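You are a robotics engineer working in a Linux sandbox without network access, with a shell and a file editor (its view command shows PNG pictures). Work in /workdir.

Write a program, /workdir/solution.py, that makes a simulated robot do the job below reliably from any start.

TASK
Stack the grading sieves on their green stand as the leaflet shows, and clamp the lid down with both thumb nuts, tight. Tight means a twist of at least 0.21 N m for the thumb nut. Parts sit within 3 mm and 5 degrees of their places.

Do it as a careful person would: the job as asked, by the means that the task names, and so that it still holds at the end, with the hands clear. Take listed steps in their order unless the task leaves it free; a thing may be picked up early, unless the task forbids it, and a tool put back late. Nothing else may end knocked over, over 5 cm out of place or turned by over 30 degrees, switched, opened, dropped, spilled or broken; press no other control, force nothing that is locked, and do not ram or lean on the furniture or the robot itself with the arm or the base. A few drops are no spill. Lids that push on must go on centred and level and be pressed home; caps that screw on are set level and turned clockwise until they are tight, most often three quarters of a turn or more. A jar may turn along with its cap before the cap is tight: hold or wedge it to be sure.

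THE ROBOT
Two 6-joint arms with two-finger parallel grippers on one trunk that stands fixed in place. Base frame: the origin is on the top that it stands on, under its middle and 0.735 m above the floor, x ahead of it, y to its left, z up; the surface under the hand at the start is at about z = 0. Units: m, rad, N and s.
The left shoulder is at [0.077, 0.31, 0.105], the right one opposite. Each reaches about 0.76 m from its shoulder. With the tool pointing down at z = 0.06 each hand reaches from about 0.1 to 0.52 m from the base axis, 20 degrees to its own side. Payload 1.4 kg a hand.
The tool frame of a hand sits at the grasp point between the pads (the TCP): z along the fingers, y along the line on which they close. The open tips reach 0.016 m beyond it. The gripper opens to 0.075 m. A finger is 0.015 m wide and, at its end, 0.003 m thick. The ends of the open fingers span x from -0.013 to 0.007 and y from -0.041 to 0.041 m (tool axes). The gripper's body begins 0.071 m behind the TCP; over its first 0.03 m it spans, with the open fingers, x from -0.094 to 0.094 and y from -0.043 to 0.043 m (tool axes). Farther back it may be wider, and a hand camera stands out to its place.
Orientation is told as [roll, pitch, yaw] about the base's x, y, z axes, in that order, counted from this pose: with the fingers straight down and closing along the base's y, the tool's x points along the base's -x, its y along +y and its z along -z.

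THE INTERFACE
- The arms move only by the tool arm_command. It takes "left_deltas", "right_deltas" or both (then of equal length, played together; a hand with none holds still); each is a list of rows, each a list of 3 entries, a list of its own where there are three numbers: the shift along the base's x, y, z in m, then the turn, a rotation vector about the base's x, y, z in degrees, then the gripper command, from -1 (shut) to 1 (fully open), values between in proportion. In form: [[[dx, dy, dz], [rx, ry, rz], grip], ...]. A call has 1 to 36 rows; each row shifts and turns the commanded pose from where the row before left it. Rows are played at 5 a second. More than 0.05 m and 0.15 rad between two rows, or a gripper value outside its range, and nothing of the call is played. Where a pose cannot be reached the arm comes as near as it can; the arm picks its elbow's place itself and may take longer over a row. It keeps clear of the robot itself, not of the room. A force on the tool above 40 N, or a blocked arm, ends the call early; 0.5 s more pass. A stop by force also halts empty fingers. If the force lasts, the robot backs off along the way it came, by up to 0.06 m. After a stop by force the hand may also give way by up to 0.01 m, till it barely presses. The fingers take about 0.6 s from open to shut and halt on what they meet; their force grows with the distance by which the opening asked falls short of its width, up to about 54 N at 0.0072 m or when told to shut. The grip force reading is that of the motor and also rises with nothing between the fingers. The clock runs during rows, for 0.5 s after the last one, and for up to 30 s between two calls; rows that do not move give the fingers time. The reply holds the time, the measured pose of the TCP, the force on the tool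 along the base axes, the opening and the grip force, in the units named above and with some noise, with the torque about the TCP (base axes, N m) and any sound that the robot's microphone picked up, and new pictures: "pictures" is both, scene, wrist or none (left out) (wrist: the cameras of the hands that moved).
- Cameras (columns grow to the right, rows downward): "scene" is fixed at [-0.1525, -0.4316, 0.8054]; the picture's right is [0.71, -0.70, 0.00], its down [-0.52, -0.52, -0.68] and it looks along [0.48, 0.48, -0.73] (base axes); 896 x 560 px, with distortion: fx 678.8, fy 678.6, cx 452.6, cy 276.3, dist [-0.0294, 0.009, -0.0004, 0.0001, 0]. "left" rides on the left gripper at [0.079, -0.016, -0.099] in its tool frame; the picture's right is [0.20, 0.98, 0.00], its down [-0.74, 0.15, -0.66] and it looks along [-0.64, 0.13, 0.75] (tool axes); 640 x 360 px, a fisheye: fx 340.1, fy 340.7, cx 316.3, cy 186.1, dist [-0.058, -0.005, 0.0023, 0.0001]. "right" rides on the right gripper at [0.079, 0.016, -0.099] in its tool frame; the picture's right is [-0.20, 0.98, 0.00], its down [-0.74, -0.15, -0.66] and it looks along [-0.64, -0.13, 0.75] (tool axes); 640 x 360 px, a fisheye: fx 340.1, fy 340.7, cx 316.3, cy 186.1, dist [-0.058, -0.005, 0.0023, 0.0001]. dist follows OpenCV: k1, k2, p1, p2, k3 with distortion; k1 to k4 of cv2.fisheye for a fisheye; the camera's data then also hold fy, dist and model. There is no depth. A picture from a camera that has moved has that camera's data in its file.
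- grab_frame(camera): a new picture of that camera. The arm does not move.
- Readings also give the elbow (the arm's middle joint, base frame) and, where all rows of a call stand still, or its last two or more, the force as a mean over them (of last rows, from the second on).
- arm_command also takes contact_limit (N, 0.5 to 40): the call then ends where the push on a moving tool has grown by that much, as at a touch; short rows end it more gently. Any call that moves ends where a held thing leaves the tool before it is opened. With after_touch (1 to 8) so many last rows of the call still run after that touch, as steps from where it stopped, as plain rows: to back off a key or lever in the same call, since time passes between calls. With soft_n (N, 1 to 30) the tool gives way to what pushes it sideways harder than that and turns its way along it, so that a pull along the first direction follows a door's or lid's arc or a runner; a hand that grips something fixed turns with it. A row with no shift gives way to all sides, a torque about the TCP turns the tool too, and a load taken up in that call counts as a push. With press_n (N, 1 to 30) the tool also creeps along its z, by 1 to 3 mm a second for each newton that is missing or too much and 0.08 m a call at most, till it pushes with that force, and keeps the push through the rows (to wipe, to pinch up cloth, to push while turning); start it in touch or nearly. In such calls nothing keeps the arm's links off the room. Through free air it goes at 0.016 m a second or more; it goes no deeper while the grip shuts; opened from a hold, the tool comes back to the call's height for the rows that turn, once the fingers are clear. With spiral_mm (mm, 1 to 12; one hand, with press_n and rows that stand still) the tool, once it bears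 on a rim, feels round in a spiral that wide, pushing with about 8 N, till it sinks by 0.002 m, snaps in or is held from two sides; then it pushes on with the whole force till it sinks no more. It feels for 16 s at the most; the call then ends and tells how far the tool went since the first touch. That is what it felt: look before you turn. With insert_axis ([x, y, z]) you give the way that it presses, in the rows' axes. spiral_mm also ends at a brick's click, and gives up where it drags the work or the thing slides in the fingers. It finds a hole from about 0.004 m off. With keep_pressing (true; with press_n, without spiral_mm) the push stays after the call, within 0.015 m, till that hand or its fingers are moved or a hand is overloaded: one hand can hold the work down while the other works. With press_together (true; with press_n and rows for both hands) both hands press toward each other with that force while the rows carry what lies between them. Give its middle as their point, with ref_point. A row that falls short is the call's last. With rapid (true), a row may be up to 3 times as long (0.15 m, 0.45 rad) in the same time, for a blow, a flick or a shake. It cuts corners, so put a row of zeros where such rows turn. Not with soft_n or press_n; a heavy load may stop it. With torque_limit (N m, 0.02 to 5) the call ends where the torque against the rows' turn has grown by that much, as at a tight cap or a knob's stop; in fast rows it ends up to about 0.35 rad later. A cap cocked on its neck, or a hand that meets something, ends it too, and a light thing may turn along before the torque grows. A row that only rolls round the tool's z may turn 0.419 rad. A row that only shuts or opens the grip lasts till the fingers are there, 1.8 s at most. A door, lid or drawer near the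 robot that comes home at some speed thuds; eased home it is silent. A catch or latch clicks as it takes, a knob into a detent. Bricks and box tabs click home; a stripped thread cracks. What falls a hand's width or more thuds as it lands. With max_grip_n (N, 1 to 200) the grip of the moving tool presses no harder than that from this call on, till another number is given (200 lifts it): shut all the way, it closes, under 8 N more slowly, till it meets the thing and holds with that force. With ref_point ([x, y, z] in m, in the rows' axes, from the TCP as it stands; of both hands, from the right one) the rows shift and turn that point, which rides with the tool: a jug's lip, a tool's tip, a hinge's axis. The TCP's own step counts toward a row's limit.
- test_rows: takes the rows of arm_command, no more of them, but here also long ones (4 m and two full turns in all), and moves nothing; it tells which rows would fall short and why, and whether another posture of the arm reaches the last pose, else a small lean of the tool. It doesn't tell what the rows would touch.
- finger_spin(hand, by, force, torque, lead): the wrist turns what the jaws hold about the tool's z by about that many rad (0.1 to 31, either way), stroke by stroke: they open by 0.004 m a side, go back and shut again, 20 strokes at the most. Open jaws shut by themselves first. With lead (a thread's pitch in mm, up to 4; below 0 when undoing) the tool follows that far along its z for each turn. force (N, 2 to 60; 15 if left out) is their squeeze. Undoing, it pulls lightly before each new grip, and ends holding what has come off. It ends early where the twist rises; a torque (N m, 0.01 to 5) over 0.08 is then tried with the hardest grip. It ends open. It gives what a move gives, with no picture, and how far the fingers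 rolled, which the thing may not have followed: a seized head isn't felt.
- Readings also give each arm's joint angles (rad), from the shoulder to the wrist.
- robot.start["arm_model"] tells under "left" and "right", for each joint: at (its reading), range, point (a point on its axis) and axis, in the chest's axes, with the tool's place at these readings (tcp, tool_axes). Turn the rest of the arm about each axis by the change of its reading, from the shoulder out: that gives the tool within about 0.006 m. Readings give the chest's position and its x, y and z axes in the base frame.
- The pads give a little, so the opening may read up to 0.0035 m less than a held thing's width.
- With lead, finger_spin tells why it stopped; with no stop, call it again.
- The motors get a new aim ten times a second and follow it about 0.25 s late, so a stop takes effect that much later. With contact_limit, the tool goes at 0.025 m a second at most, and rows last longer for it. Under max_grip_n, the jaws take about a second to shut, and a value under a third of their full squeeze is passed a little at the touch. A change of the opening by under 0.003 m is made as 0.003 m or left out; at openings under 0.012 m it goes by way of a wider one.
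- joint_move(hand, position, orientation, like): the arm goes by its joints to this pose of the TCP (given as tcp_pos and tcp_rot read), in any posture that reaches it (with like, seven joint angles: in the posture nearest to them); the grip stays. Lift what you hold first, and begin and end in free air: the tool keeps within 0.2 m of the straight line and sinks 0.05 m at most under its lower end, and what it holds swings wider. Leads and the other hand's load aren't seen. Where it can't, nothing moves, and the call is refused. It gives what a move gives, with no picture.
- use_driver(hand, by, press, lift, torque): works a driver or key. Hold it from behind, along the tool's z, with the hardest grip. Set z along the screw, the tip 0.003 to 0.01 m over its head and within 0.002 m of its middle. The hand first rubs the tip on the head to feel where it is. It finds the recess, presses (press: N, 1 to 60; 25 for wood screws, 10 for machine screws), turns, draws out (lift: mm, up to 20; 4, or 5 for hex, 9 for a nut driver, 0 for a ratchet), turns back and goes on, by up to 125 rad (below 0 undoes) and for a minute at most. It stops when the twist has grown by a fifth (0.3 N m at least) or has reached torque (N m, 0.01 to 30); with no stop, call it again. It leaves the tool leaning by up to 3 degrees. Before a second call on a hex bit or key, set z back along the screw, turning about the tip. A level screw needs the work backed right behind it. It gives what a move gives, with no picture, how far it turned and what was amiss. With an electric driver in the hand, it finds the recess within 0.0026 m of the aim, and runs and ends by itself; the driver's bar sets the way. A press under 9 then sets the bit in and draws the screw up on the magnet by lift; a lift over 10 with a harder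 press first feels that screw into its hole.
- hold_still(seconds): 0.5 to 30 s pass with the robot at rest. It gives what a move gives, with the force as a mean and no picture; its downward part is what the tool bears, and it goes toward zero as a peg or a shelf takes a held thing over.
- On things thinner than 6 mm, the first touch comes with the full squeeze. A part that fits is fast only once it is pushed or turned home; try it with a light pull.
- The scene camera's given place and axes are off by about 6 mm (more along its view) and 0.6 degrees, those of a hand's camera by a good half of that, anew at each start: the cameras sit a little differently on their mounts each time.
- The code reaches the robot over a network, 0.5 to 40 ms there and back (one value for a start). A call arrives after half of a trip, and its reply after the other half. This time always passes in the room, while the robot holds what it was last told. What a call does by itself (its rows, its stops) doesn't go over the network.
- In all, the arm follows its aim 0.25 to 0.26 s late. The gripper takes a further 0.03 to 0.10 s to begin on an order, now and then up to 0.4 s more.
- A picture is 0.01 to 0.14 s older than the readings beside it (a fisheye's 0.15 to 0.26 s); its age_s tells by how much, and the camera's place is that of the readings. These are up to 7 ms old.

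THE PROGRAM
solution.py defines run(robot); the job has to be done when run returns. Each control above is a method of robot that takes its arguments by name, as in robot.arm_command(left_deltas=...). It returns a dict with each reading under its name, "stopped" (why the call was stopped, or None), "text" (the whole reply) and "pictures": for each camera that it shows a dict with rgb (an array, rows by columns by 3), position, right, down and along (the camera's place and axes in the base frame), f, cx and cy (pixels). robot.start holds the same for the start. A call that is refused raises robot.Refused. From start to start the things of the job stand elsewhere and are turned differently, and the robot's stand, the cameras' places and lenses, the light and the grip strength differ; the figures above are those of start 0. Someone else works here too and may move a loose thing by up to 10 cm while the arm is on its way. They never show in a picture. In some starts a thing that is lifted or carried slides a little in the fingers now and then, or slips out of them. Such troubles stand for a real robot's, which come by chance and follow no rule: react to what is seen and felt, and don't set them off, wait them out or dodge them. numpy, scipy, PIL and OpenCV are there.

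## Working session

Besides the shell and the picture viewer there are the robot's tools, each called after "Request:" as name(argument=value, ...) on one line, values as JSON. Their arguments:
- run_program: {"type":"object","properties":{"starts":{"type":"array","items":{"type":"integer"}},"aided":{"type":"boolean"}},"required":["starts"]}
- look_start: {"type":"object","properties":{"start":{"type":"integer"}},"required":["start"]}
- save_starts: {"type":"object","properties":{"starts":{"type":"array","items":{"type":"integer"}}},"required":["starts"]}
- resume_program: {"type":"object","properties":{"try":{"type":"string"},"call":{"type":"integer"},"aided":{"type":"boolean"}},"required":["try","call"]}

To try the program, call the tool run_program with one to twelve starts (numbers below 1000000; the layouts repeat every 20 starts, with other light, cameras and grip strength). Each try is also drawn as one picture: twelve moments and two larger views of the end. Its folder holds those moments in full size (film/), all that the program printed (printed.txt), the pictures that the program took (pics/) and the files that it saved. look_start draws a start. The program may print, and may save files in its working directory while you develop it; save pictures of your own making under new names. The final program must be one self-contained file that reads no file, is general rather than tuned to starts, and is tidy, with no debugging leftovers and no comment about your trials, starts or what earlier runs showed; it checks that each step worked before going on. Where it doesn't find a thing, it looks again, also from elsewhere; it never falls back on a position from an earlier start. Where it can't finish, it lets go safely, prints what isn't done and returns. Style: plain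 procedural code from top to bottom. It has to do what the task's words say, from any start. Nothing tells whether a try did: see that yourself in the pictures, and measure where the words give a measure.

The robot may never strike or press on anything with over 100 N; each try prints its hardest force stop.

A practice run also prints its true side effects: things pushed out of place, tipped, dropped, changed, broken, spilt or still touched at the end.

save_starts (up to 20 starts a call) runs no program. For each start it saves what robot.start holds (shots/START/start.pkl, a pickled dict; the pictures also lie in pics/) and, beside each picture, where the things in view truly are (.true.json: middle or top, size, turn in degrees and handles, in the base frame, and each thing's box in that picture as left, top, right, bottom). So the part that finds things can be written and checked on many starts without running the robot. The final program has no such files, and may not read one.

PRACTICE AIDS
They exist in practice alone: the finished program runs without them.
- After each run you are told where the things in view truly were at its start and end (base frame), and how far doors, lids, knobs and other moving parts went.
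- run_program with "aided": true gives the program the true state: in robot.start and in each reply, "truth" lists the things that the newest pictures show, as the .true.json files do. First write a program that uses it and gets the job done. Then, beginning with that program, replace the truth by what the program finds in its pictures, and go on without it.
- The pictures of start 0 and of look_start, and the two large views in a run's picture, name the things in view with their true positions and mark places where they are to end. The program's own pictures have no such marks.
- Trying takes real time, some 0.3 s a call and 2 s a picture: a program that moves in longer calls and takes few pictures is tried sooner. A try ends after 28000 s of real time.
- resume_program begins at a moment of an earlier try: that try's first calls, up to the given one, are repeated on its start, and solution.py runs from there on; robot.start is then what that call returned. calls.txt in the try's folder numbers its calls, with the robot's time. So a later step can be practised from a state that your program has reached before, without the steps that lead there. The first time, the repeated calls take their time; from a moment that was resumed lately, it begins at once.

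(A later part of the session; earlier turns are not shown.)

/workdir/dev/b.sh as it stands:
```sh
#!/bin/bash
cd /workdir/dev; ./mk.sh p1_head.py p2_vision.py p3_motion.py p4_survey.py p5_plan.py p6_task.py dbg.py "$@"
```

```bash
cd /workdir; cat dev/p4_survey.py dev/p5_plan.py
```

```text
# ---------------------------------------------------------------- finding things in a picture
# A view is a picture whose camera pose is known: {"cam", "eye", "mask"}.

CELL = 0.002
TABLE = np.dstack(np.mgrid[0.0:0.8:CELL, -0.7:0.8:CELL])
BAND_COLOURS = {"pan": (-0.15, 0.05), "fine": (-1.0, 0.4), "medium": (0.7, -0.08), "coarse": (0.6, -0.65)}


def from_above(view, z):
    """The picture's features as a map of the level at height z, and where that map is valid."""
    pixels = project(view["cam"], view["eye"], np.dstack([TABLE, np.full(TABLE.shape[:2], z)]))
    return sample(view["cam"]["features"], pixels), sample(view["mask"], pixels, 1) == 0


def around(reach):
    """Offsets of the cells of a map filter, as complex numbers."""
    steps = np.arange(-int(reach / CELL), int(reach / CELL) + 1) * CELL
    return steps[:, None] + 1j * steps[None, :]


def mean_over(image, shape):
    return cv2.filter2D(image.astype(np.float32), -1, (shape / np.abs(shape).sum()).astype(np.float32))


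def best_cells(score, least, count, apart):
    cells = np.argwhere((score > least) & (score == maximum_filter(score, int(2 * apart / CELL))))
    return sorted(map(tuple, cells), key=lambda cell: -score[cell])[:count]


def fixture_at(xy, yaw):
    stand = np.array([xy[0], xy[1], 0.0]), rz(yaw)
    return {"stand": stand, "board": shifted(stand, -STAND_AHEAD * stand[1][:, 0])}


def find_fixture(cam):
    """Finds the board with the green stand in a scene picture, and with it the camera's exact pose."""
    view = {"cam": cam, "eye": cam["pose"], "mask": lens_mask(cam)}
    features, valid = from_above(view, PLATE_TOP - 0.004)
    wooden = np.where(valid, features @ OFF_GREEN, 0)
    scores, yaws = [], np.radians(np.arange(-80, 91, 10))
    for yaw in yaws:
        local = around(0.14) * np.exp(-1j * yaw)
        beyond = np.array([s * local.real - PLATE_HALF[0] for s in (1, -1)] + [s * local.imag - PLATE_HALF[1] for s in (1, -1)])
        margins = [mean_over(wooden, (np.abs(side - 0.016) < 0.01) & (side == beyond.max(0))) for side in beyond]
        scores.append(np.sort(margins, 0)[:2].mean(0) - mean_over(wooden, beyond.max(0) < -0.004))
    cov, fits = np.diag([0.005 ** 2] * 3 + [0.008 ** 2] * 3 + [0.008 ** 2] * 2 + [0.06 ** 2]), []

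    def model(x):
        eye, poses = nudged(cam["pose"], x), fixture_at(x[6:8], x[8])
        return eye, {**stand_edges(eye[0], poses["stand"]), "board": board_edges(eye[0], poses["board"])}, solids_of("stand", poses["stand"])

    for cell in best_cells(np.max(scores, 0), 0.1, 3, 0.06):
        mean = np.r_[np.zeros(6), TABLE[cell], yaws[np.argmax([score[cell] for score in scores])]]
        fits += [fit_edges(cam, model, mean, cov, view["mask"], spread=cov * scale) for scale in (1, 2)]
    fit = max(fits, key=lambda fit: agreement(fit, fit["seen"])[0], default=None)
    if not fit or agreement(fit, ["plate", "seat"])[1] < 0.55 or agreement(fit, ["board"])[1] < 0.3:
        return False
    world.update(fixture_at(fit["x"][6:8], fit["x"][8]))
    state["scene"] = nudged(cam["pose"], fit["x"])
    return True


def scene_view(picture):
    cam = camera(picture)
    return {"cam": cam, "eye": state["scene"], "mask": lens_mask(cam)}


def fit_thing(view, name, pose, spreads):
    """Fits one thing to a view. Returns how well it agrees (0 to 1), the points in view, and its pose."""
    loose = np.flatnonzero(spreads)
    others = [solid for other, at in {"stand": world["stand"], **world["things"]}.items() if other != name for solid in solids_of(other, at)]

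    def pose_at(x):
        return nudged_thing(name, pose, np.eye(6)[:, loose] @ x)

    def model(x):
        return view["eye"], edges_of(view["eye"][0], name, pose_at(x)), solids_of(name, pose_at(x)) + others

    fit = fit_edges(view["cam"], model, np.zeros(len(loose)), np.diag(np.square(spreads)[loose]), view["mask"])
    return fit["quality"], fit["seen"][name][0], pose_at(fit["x"])


def find_leaflet(view):
    """Finds the leaflet, which stands behind the board."""
    fits = [fit_thing(view, "leaflet", compose(world["board"], (np.array([BOARD_HALF[0] + 0.03, y, 0]), np.eye(3))), [0.012, 0.015, 0, 0, 0, 0.03])
            for y in np.arange(-0.33, 0.34, 0.03)]
    world["leaflet"] = max(fits, key=lambda fit: fit[0] * fit[1])[2]


def ground_at(p):
    """The height of the surface under a point."""
    if box_gap(at_height(p, 0)[None], world["stand"], PLATE_HALF, 1)[0] < 0:
        return PLATE_TOP
    return BOARD_TOP * (box_gap(at_height(p, 0)[None], world["board"], BOARD_HALF, 1)[0] < 0)


def vacant(p, radius):
    """Whether a thing of this radius could lie here beside those that are known."""
    sizes = {name: NUT_RADIUS if name in NUTS else RIM_RADIUS for name in world["things"]}
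    beside = [np.linalg.norm(world["things"][name][0][:2] - p[:2]) - size for name, size in sizes.items()]
    return min(beside + [leaflet_gap(at_height(p, 0.005)[None])[0]]) > radius - 0.01


def wood_colour(view):
    P = world["board"][0] + np.c_[chance.uniform(-1, 1, (600, 2)) * BOARD_HALF, np.full(600, BOARD_TOP)] @ world["board"][1].T
    pixels = project(view["cam"], view["eye"], P)
    found = sample(view["cam"]["features"], pixels)[sample(view["mask"], pixels, 1) == 0]
    wooden = found[(found[:, 0] > 0.2) & (found[:, 1] > -0.4)]
    return np.median(wooden, 0) if len(wooden) > 20 else np.array([0.45, -0.15, 4.6])


def band_name(view, pose):
    """Which of the round parts this is, by the colour of its side; None if the view does not show that clearly."""
    arc = in_sight(view["eye"][0], pose, RIM_RADIUS)[0][0], 0.9
    heights = np.linspace(BAND_LOW + 0.003, BAND_HIGH - 0.003, 5)
    pixels = np.array([project(view["cam"], view["eye"], ring_edge(pose, z, RIM_RADIUS, 21, ANY, arc)[:, :3]) for z in heights])
    visible = (sample(view["mask"], pixels, 1) == 0).all(0)
    if visible.sum() < 8 or np.linalg.norm(pixels[0] - pixels[-1], axis=1).mean() < 3.5:
        return None
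    colours = (sample(view["cam"]["features"], pixels)[:, visible] - wood_colour(view))[..., :2].reshape(-1, 1, 2)
    votes = np.bincount(np.linalg.norm(colours - [BAND_COLOURS[name] for name in ORDER], axis=2).argmin(1), minlength=4) / len(colours)
    if votes[0] > 0.85:
        return "pan"
    return ORDER[1 + votes[1:].argmax()] if votes[1:].max() > 0.45 else None


def ring_places(view, height, radius):
    """Where a ring of this radius lies at this height above the board, the likeliest place first."""
    features, valid = from_above(view, BOARD_TOP + height)
    slope = np.gradient(features, axis=0) + 1j * np.gradient(features, axis=1)
    grain = (slope ** 2).sum(2)
    grain *= cv2.erode(valid.astype(np.uint8), np.ones((3, 3))) / (np.abs(grain) + 0.04 ** 2)
    offsets = around(radius + 0.01)
    ring = np.exp(-0.5 * ((np.abs(offsets) - radius) / 0.002) ** 2) * unit(offsets[..., None])[..., 0] ** 2
    score = (mean_over(grain.real, ring.real) + mean_over(grain.imag, ring.imag)) * 2 / np.pi
    places = [TABLE[cell] for cell in best_cells(score, 0.15, 10, 0.02)]
    return [at_height(p, ground_at(p)) for p in places]


def find_sieves(view):
    for p in ring_places(view, SIEVE_HEIGHT - 0.001, RIM_RADIUS - 0.001):
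        if vacant(p, RIM_RADIUS):
            pose = fit_thing(view, "round part", (p, np.eye(3)), [0.003, 0.003, 0, 0, 0, 0])[2]
            name = band_name(view, pose)
            if name and name not in world["things"]:
                quality, points, pose = fit_thing(view, name, pose, [0.002, 0.002, 0, 0, 0, 0])
                note("sieve", name, quality, points, pose)
                if quality > (0.6 if name == "pan" else 0.5) and points > 50:
                    world["things"][name] = pose


def find_lid(view):
    fits = [fit_thing(view, "lid", (p, rz(yaw)), [0.003, 0.003, 0, 0, 0, 0.15])
            for p in [p for p in ring_places(view, LID_DISC, DISC_RADIUS) if vacant(p, RIM_RADIUS)][:3] for yaw in np.arange(0, 3.1, 0.35)]
    quality, points, pose = max((fit for fit in fits if fit[1] > 40), key=lambda fit: fit[0], default=(0, 0, None))
    note("lid", "lid", quality, points, pose)
    if quality > 0.62:
        world["things"]["lid"] = pose


def resting_nut(middle, R, ground):
    """The pose of a nut with these axes that touches the ground and has the middle of its head over that point."""
    lowest = min(h * R[2, 2] - r * np.hypot(R[0, 2], R[1, 2]) for h, r in ((0, HUB_RADIUS), (HUB_HEIGHT, NUT_RADIUS), (NUT_HEIGHT, NUT_RADIUS)))
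    return at_height(middle - R[:, 2] * NUT_MIDDLE, ground - lowest), R


def fit_nut(view, name, middle):
    """Tries all ways in which a nut can lie: on its hub, on its head, tipped over, and on its rim."""
    axes = [np.eye(3), rx(np.pi)] + [rz(yaw) @ ry(tilt) for tilt in (0.88, np.pi / 2) for yaw in np.arange(0, 6.2, np.pi / 5)]
    ground = ground_at(middle)
    seen_at = on_level(view["cam"], view["eye"], project(view["cam"], view["eye"], middle), ground + 0.012)
    fits = [fit_thing(view, name, resting_nut(seen_at, R, ground), [0.003, 0.003, 0.001, 0.12, 0.12, 0]) for R in axes]
    return max(fits, key=lambda fit: fit[0] * (fit[1] > 15) + 0.04 * (fit is fits[0]))


def find_nuts(view):
    """Nuts are small spots that are yellower than all around them."""
    features, valid = from_above(view, 0.02)
    features = features - wood_colour(view)
    yellow = np.clip(features[..., 0] + features[..., 1] - np.abs(features[..., 1]), -0.05, 0.6) * valid
    offsets = np.abs(around(0.05))
    score = mean_over(yellow, offsets < 0.012) - 2 * np.maximum(mean_over(yellow, np.abs(offsets - 0.04) < 0.01), 0)
    for cell in best_cells(score, 0.15, 8, 0.018):
        missing = [name for name in NUTS if name not in world["things"]]
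        middle = at_height(TABLE[cell], 0.02)
        if missing and vacant(middle, NUT_RADIUS):
            quality, points, pose = fit_nut(view, missing[0], middle)
            note("nut", (round(float(score[cell]), 2), round(tilt_of(pose[1]))), quality, points, pose)
            if quality > 0.55 and points > 15:
                world["things"][missing[0]] = pose


def survey(view):
    """Adds the things that the view shows to those that are known. Nuts wait till the yellow sieve is told from them."""
    if any(name not in world["things"] for name in ORDER):
        find_sieves(view)
    if "lid" not in world["things"]:
        find_lid(view)
    if "medium" in world["things"] and any(name not in world["things"] for name in NUTS):
        find_nuts(view)


# ---------------------------------------------------------------- choosing grips and views
# A plan is a dict: its rating, the hand, the grip (the tool's pose in the thing's frame) and the tool's axes at the goal.

FEASIBLE, NUT_LEAN = 0.35, 34
OPEN = {"lid": 0.05, **{name: 0.036 for name in ORDER}, **{name: 0.046 for name in NUTS}}
WIDTH = {"lid": (0.021, 0.028), **{name: (0.0015, 0.007) for name in ORDER}, **{name: (0.0245, 0.032) for name in NUTS}}


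def rating(hand, poses, gap, skip=()):
    """How well these true poses suit: about 1 with ample room in the joints and around the arm."""
    room = min(joint_room(joints_for(hand, compose(pose, state["offset"][hand]))) for pose in poses)
    if room < 0.06:
        return room
    own = hand_balls(hand, gap, None)
    balls = np.array([np.vstack([placed(own, pose), arm_balls(hand, joints_for(hand, pose))]) for pose in poses])
    wanted = np.minimum(0.003 + 0.17 * np.linalg.norm(balls[0, :, :3] - poses[0][0], axis=1), 0.03)
    leeway = (gaps(balls.reshape(-1, 4), skip).reshape(len(poses), -1) / wanted).min()
    variety = 0.04 * min(state["mishaps"], 3) * chance.normal()
    return min(room / 0.2, leeway, 1) * (1 + variety) + 0.1 * min(room, 0.6) + 0.05 * min(leeway, 2)


def best(plans):
    return max(plans, key=lambda plan: plan["rating"], default={"rating": -1})


def grip_on(name, yaw, lean, side=1):
    """The tool's pose in a thing's frame: round a sieve's wall (the sieve on that side), the lid's knob or a nut's head."""
    R = tool_rot(yaw, lean)
    if name in ORDER:
        return UP * (SIEVE_HEIGHT - 0.004) + R @ [0.0025, -side * WALL_RADIUS, 0], R
    if name == "lid":
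        return UP * (KNOB_TOP - 0.005) + R @ [0.002, 0, 0], R
    return UP * (NUT_MIDDLE + 0.001) - R @ [0.002, 0, 0.009], R


def pick_rating(hand, name, pose, grip):
    tool = compose(pose, grip)
    return rating(hand, [tool, shifted(tool, UP * 0.055)], OPEN[name], [name])


def way_in(pose):
    """From a place on the stand back to where the way in between the rods begins."""
    return [pose] + [shifted(pose, world["stand"][1] @ [-x, 0, 0.034]) for x in (0, 0.035, 0.07, 0.105)]


def next_seat():
    """The pose of the next part of the stack; the lid's is turned so that its holes meet the rods."""
    stand, count = world["stand"], len(world["stack"])
    if count == len(ORDER):
        return at_height(stand[0], SEAT_FLOOR + count * SIEVE_PITCH), stand[1] @ rz(np.pi / 2)
    below = world["things"][world["stack"][-1]] if count else stand
    return at_height((stand[0] + below[0]) / 2, SEAT_FLOOR + count * SIEVE_PITCH), np.eye(3)


def plan_sieve(name, pose):
    plans, yaws = [], range(-180, 180, 10)
    for hand, side, (lean, liking) in product(SIDE, (1, -1), ((30, 0.0), (38, -0.15), (20, -0.05))):
        grips = [grip_on(name, yaw, lean, side) for yaw in yaws]
        picks = [pick_rating(hand, name, pose, grip) for grip in grips]
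        if max(picks) > FEASIBLE:
            puts = [rating(hand, way_in(compose(next_seat(), grip)), 0.02, [name]) for grip in grips]
            plans.append({"rating": min(max(picks), max(puts)) + liking, "hand": hand, "grip": grips[np.argmax(picks)], "axes": grips[np.argmax(puts)][1]})
    return best(plans)


def plan_lid(name, pose):
    plans, seat = [], next_seat()
    for hand, yaw, (lean, liking) in product(SIDE, range(-180, 1, 10), ((30, 0.0), (38, -0.1), (23, -0.05))):
        goal = compose(seat, grip_on(name, yaw, lean))
        put = rating(hand, way_in(goal)[:4], 0.045, [name])
        for grip in (grip_on(name, yaw, lean), grip_on(name, yaw + 180, lean)) if put > FEASIBLE else ():
            score = min(put, pick_rating(hand, name, pose, grip)) + liking - abs(yaw + 90) / 600
            plans.append({"rating": score, "hand": hand, "grip": grip, "axes": goal[1]})
    return best(plans)


def on_rod(k, z):
    return at_height(rod_foot(k), z), np.eye(3)


def stroke_range(hand, k, lean=NUT_LEAN):
    """The yaws between which a hand can turn the nut on rod k, from the first to the last of a clockwise stroke."""
    yaws = bearing(hand, rod_foot(k)) + np.arange(-60, 61, 5)
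    skip = [k] + [name for name in NUTS if world["rods"].get(-k) != name]
    fine = [rating(hand, [compose(on_rod(k, THREAD_START), grip_on(NUTS[0], yaw, lean))], OPEN[NUTS[0]], skip) > 0.55 for yaw in yaws]
    runs = [[yaw for yaw, _ in run] for good, run in groupby(zip(yaws, fine), key=lambda pair: pair[1]) if good]
    run = max(runs, key=len, default=[0])
    return run[-1], run[0]


def plan_nut(name, pose):
    plans, k = [], next(k for k in (-1, 1) if k not in world["rods"])
    for hand, (lean, liking) in product(SIDE, ((NUT_LEAN, 0.0), (26, -0.1), (40, -0.15))):
        first, last = stroke_range(hand, k, lean)
        for yaw in range(-180, 180, 10) if first - last >= 40 else ():
            grip = grip_on(name, yaw, lean)
            plans.append({"rating": pick_rating(hand, name, pose, grip) + liking, "hand": hand, "grip": grip,
                          "axes": tool_rot(first - 15, lean), "rod": k, "last": last + 5})
    return best(plans)


def plan_for(name, pose):
    return (plan_sieve if name in ORDER else plan_lid if name == "lid" else plan_nut)(name, pose)


def lying(name, p, R):
    """The pose of a thing with these axes that touches the board at this place."""
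    if name in NUTS:
        return resting_nut(p, R, BOARD_TOP)
    return at_height(p, BOARD_TOP + RIM_RADIUS * np.hypot(R[0, 2], R[1, 2])), R


def free_spots(name):
    """Places on the board with room for this thing, those in the middle of the arms' reach first."""
    room = 0.09 if name == "lid" else 0.06 if name in ORDER else 0.04
    spots = [world["board"][0] + world["board"][1] @ [x, y, 0] for x, y in product(np.arange(-0.09, 0.091, 0.03), np.arange(-0.34, 0.341, 0.04))]
    others = [(pose[0], 0.02 if other in NUTS else 0.085 if other == "lid" else RIM_RADIUS) for other, pose in world["things"].items() if other != name]
    spots = [p for p in spots if box_gap(p[None], world["stand"], PLATE_HALF, 1)[0] > room
             and all(np.linalg.norm((p - q)[:2]) > room + size for q, size in others)]
    return sorted(spots, key=lambda p: np.linalg.norm(p - [0.28, 0.25 * (name in NUTS), 0]))


def plan_put_down(hand, name, grip, spots):
    """How a hand with this grip can lay the thing down as upright as may be: a plan with the thing's pose."""
    plans, axis = [], grip[1].T @ UP
    for spot, yaw, lean in product(spots, range(-120, 121, 30), (None, 35, 15, -5, -25)):
        R = tool_rot(bearing(hand, spot) + yaw, lean or 0)
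        R = turn_onto(R @ axis, UP) @ R if lean is None else R
        pose = lying(name, spot, R @ grip[1].T)
        if name in NUTS or lean is None:
            score = pick_rating(hand, name, pose, grip)
            plans.append({"rating": min(score, 0.9) - tilt_of(pose[1]) / 400 if score > FEASIBLE else -1, "pose": pose})
    return best(plans)


def plan_relay(name, pose):
    """A way to take a thing that no hand can bring to its place at once, and lay it where or how it is easier to take."""
    picks, spots = [], free_spots(name)[:8]
    for hand, lean, side in product(SIDE, range(-30, 181, 15) if name in NUTS else (-10, 10, 30), (1, -1) if name in ORDER else (1,)):
        grips = [grip_on(name, yaw, lean, side) for yaw in range(-180, 180, 15)]
        picks.append(best({"rating": pick_rating(hand, name, pose, grip), "hand": hand, "grip": grip} for grip in grips))
    plans = []
    for pick in picks:
        put = plan_put_down(pick["hand"], name, pick["grip"], spots) if pick["rating"] > FEASIBLE else {"rating": -1}
        if put["rating"] > 0:
            plans.append({**pick, "rating": put["rating"] + 0.1 * pick["rating"], "pose": put["pose"]})
    return best(plans)


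def plan_view(point, distance):
    """A hand and a pose from which its camera has a free view of the point."""
    plans = []
    solids = [solid for name, pose in world["things"].items() if name in world["stack"] for solid in solids_of(name, pose)]
    for hand, yaw, lean in product(SIDE, range(-90, 91, 15), (-10, 5, 20, 35)):
        place, axes = state["mount"][hand]
        R = tool_rot(bearing(hand, point) + yaw, lean)
        eye = point - R @ unit(axes[:, 2] - 0.25 * axes[:, 1]) * distance
        pose = eye - R @ place, R
        room = joint_room(joints_for(hand, compose(pose, state["offset"][hand])))
        if room > 0.08 and not hidden(eye, point + np.array([[0, 0.02, 0], [0, -0.02, 0], [0.02, 0, 0], [-0.02, 0, 0]]), solids).any():
            leeway = gaps(np.vstack([placed(hand_balls(hand, 0.075, None), pose), arm_balls(hand, joints_for(hand, pose))])).min()
            score = min(room / 0.2, leeway / 0.035, 1) - abs(yaw) / 500 - abs(lean - 20) / 200 + 0.03 * min(state["mishaps"], 4) * chance.normal()
            plans.append({"rating": score - np.linalg.norm(point - arm_foot(hand)) / 2, "hand": hand, "pose": pose})
    return best(plans)
```

```bash
cd /workdir; dev/b.sh
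```

```text
(no output)
```

Request:
run_program(starts=[1,3,4,6], aided=true)

```text
start 1: the program ran to its end; ended at 312 s after 282 calls; force stops 0; side effects: none; picture: runs/020_start1/film.png
truly, at the start (base frame, m): catch pan middle [0.231, -0.024, 0.03], turned -90.0 degrees; fine sieve middle [0.251, 0.475, 0.03], turned 134.0 degrees; medium sieve middle [0.219, -0.218, 0.03], turned 130.0 degrees; coarse sieve middle [0.231, 0.316, 0.03], turned -90.0 degrees; clamp lid middle [0.391, -0.059, 0.03], turned -78.0 degrees; thumb nut middle [0.236, 0.17, 0.018], turned -46.0 degrees; thumb nut middle [0.459, 0.309, 0.014], turned 84.0 degrees; sieve stand middle [0.341, 0.146, 0.101], turned -90.0 degrees; sieve work board middle [0.301, 0.146, 0.005], turned -90.0 degrees; sieve leaflet middle [0.571, 0.015, 0.133], turned -90.0 degrees
truly, at the end (base frame, m): catch pan middle [0.342, 0.145, 0.048], turned -49.0 degrees; fine sieve middle [0.342, 0.146, 0.082], turned 43.0 degrees; medium sieve middle [0.342, 0.146, 0.116], turned 178.0 degrees; coarse sieve middle [0.341, 0.146, 0.15], turned -151.0 degrees; clamp lid middle [0.341, 0.146, 0.183], turned -90.0 degrees; thumb nut middle [0.236, 0.17, 0.018], turned -46.0 degrees; thumb nut middle [0.459, 0.309, 0.013], turned 83.0 degrees; sieve work board middle [0.301, 0.146, 0.005], turned -90.0 degrees; sieve stand middle [0.341, 0.146, 0.101], turned -90.0 degrees; sieve leaflet middle [0.571, 0.015, 0.133], turned -90.0 degrees
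c182 Trying again: the first nut is not where it was.
c186 Trying again: the first nut is not where it was.
c190 Trying again: the first nut is not where it was.
c195 Trying again: the first nut is not where it was.
c199 Trying again: the first nut is not where it was.
c203 Trying again: the first nut is not where it was.
c207 Trying again: the first nut is not where it was.
c211 Trying again: the first nut is not where it was.
c215 Not done: the first nut is not where it was.
c215 ! calls 215 looks 58 real 454 s

start 3: the program ran to its end; ended at 690 s after 486 calls; force stops 0; side effects: none; picture: runs/020_start3/film.png
truly, at the start (base frame, m): catch pan middle [0.231, 0.026, 0.03], turned -90.0 degrees; fine sieve middle [0.381, 0.522, 0.03], turned 115.0 degrees; medium sieve middle [0.241, -0.105, 0.03], turned 95.0 degrees; coarse sieve middle [0.231, 0.366, 0.03], turned -90.0 degrees; clamp lid middle [0.36, -0.058, 0.03], turned 89.0 degrees; thumb nut middle [0.239, 0.485, 0.018], turned -177.0 degrees; thumb nut middle [0.425, 0.365, 0.018], turned 148.0 degrees; sieve work board middle [0.301, 0.196, 0.005], turned -90.0 degrees; sieve stand middle [0.341, 0.196, 0.101], turned -90.0 degrees
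truly, at the end (base frame, m): catch pan middle [0.342, 0.196, 0.048], turned -77.0 degrees; fine sieve middle [0.341, 0.195, 0.082], turned -26.0 degrees; medium sieve middle [0.34, 0.196, 0.116], turned 155.0 degrees; coarse sieve middle [0.34, 0.196, 0.15], turned -81.0 degrees; clamp lid middle [0.34, 0.195, 0.183], turned 90.0 degrees; thumb nut middle [0.341, 0.266, 0.189], turned 98.0 degrees; thumb nut middle [0.341, 0.126, 0.189], turned 122.0 degrees; sieve work board middle [0.301, 0.196, 0.005], turned -90.0 degrees; sieve stand middle [0.341, 0.196, 0.101], turned -90.0 degrees
c124 Trying again: the coarse is not where it was.
c197 Trying again: the lid sits askew.
c400 The grader is stacked and both nuts are tight.
c400 ! calls 400 looks 86 real 1081 s

start 4: the program ran to its end; ended at 555 s after 375 calls; force stops 0; side effects: none; picture: runs/020_start4/film.png
truly, at the start (base frame, m): catch pan middle [0.231, 0.026, 0.03], turned -90.0 degrees; fine sieve middle [0.324, 0.563, 0.03], turned 55.0 degrees; medium sieve middle [0.257, -0.203, 0.03], turned 117.0 degrees; coarse sieve middle [0.231, 0.366, 0.03], turned -90.0 degrees; clamp lid middle [0.391, -0.009, 0.03], turned -78.0 degrees; thumb nut middle [0.439, 0.486, 0.018], turned 94.0 degrees; thumb nut middle [0.384, 0.324, 0.018], turned -34.0 degrees; sieve work board middle [0.301, 0.196, 0.005], turned -90.0 degrees; sieve stand middle [0.341, 0.196, 0.101], turned -90.0 degrees; sieve leaflet middle [0.57, 0.048, 0.133], turned -90.0 degrees
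truly, at the end (base frame, m): catch pan middle [0.342, 0.196, 0.048], turned -62.0 degrees; fine sieve middle [0.343, 0.196, 0.082], turned -27.0 degrees; medium sieve middle [0.342, 0.195, 0.116], turned 176.0 degrees; coarse sieve middle [0.231, 0.366, 0.03], turned -90.0 degrees; clamp lid middle [0.391, -0.009, 0.03], turned -78.0 degrees; thumb nut middle [0.439, 0.486, 0.018], turned 94.0 degrees; thumb nut middle [0.384, 0.324, 0.018], turned -34.0 degrees; sieve work board middle [0.301, 0.196, 0.005], turned -90.0 degrees; sieve stand middle [0.341, 0.196, 0.101], turned -90.0 degrees; sieve leaflet middle [0.57, 0.048, 0.133], turned -90.0 degrees
c146 Trying again: the coarse is not where it was.
c168 Trying again: the hand met something on its way to the coarse.
c190 Trying again: the hand met something on its way to the coarse.
c199 Trying again: the coarse is not where it was.
c221 Trying again: the hand met something on its way to the coarse.
c244 Trying again: the hand met something on its way to the coarse.
c267 Trying again: the hand met something on its way to the coarse.
c289 Trying again: the hand met something on its way to the coarse.
c312 Not done: the hand met something on its way to the coarse.
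c312 ! calls 312 looks 53 real 641 s

start 6: the program ran to its end; ended at 566 s after 423 calls; force stops 0; side effects: none; picture: runs/020_start6/film.png
truly, at the start (base frame, m): catch pan middle [0.287, -0.092, 0.03], turned 74.0 degrees; fine sieve middle [0.341, 0.42, 0.03], turned 40.0 degrees; medium sieve middle [0.287, -0.261, 0.03], turned 64.0 degrees; coarse sieve middle [0.324, 0.253, 0.03], turned -89.0 degrees; clamp lid middle [0.441, -0.109, 0.03], turned -78.0 degrees; thumb nut middle [0.453, 0.373, 0.018], turned 72.0 degrees; thumb nut middle [0.556, 0.266, 0.009], turned 62.0 degrees; sieve leaflet middle [0.625, -0.032, 0.133], turned -91.0 degrees; sieve work board middle [0.351, 0.096, 0.005], turned -90.0 degrees; sieve stand middle [0.391, 0.096, 0.101], turned -90.0 degrees
truly, at the end (base frame, m): catch pan middle [0.392, 0.096, 0.048], turned 157.0 degrees; fine sieve middle [0.392, 0.097, 0.082], turned -21.0 degrees; medium sieve middle [0.392, 0.096, 0.116], turned 177.0 degrees; coarse sieve middle [0.391, 0.096, 0.15], turned -180.0 degrees; clamp lid middle [0.391, 0.095, 0.184], turned -89.0 degrees; thumb nut middle [0.453, 0.373, 0.018], turned 72.0 degrees; thumb nut middle [0.391, 0.026, 0.189], turned 49.0 degrees; sieve stand middle [0.391, 0.096, 0.101], turned -90.0 degrees; sieve work board middle [0.351, 0.096, 0.005], turned -90.0 degrees; sieve leaflet middle [0.625, -0.032, 0.133], turned -91.0 degrees
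c130 Trying again: the coarse is not where it was.
c172 Trying again: the left arm has no free way to [ 0.444 -0.111  0.103].
c174 Trying again: the left arm has no free way to [ 0.444 -0.111  0.103].
c175 Trying again: the left arm has no free way to [ 0.444 -0.111  0.103].
c213 Trying again: the lid sits askew.
c349 Trying again: the second nut is not where it was.
c349 Trying again: the left arm has no free way to [0.393 0.022 0.236].
c349 Trying again: the left arm has no free way to [0.393 0.022 0.236].
c349 Trying again: the left arm has no free way to [0.393 0.022 0.236].
c349 Trying again: the left arm has no free way to [0.393 0.022 0.236].
c349 Trying again: the left arm has no free way to [0.393 0.022 0.236].
c349 Trying again: the left arm has no free way to [0.393 0.022 0.236].
c349 Trying again: the left arm has no free way to [0.393 0.022 0.236].
c349 Not done: the left arm has no free way to [0.393 0.022 0.236].
c349 ! calls 349 looks 72 real 859 s
```

```bash
ls /workdir/runs | tail -5
```

```text
019_start0
020_start1
020_start3
020_start4
020_start6
```

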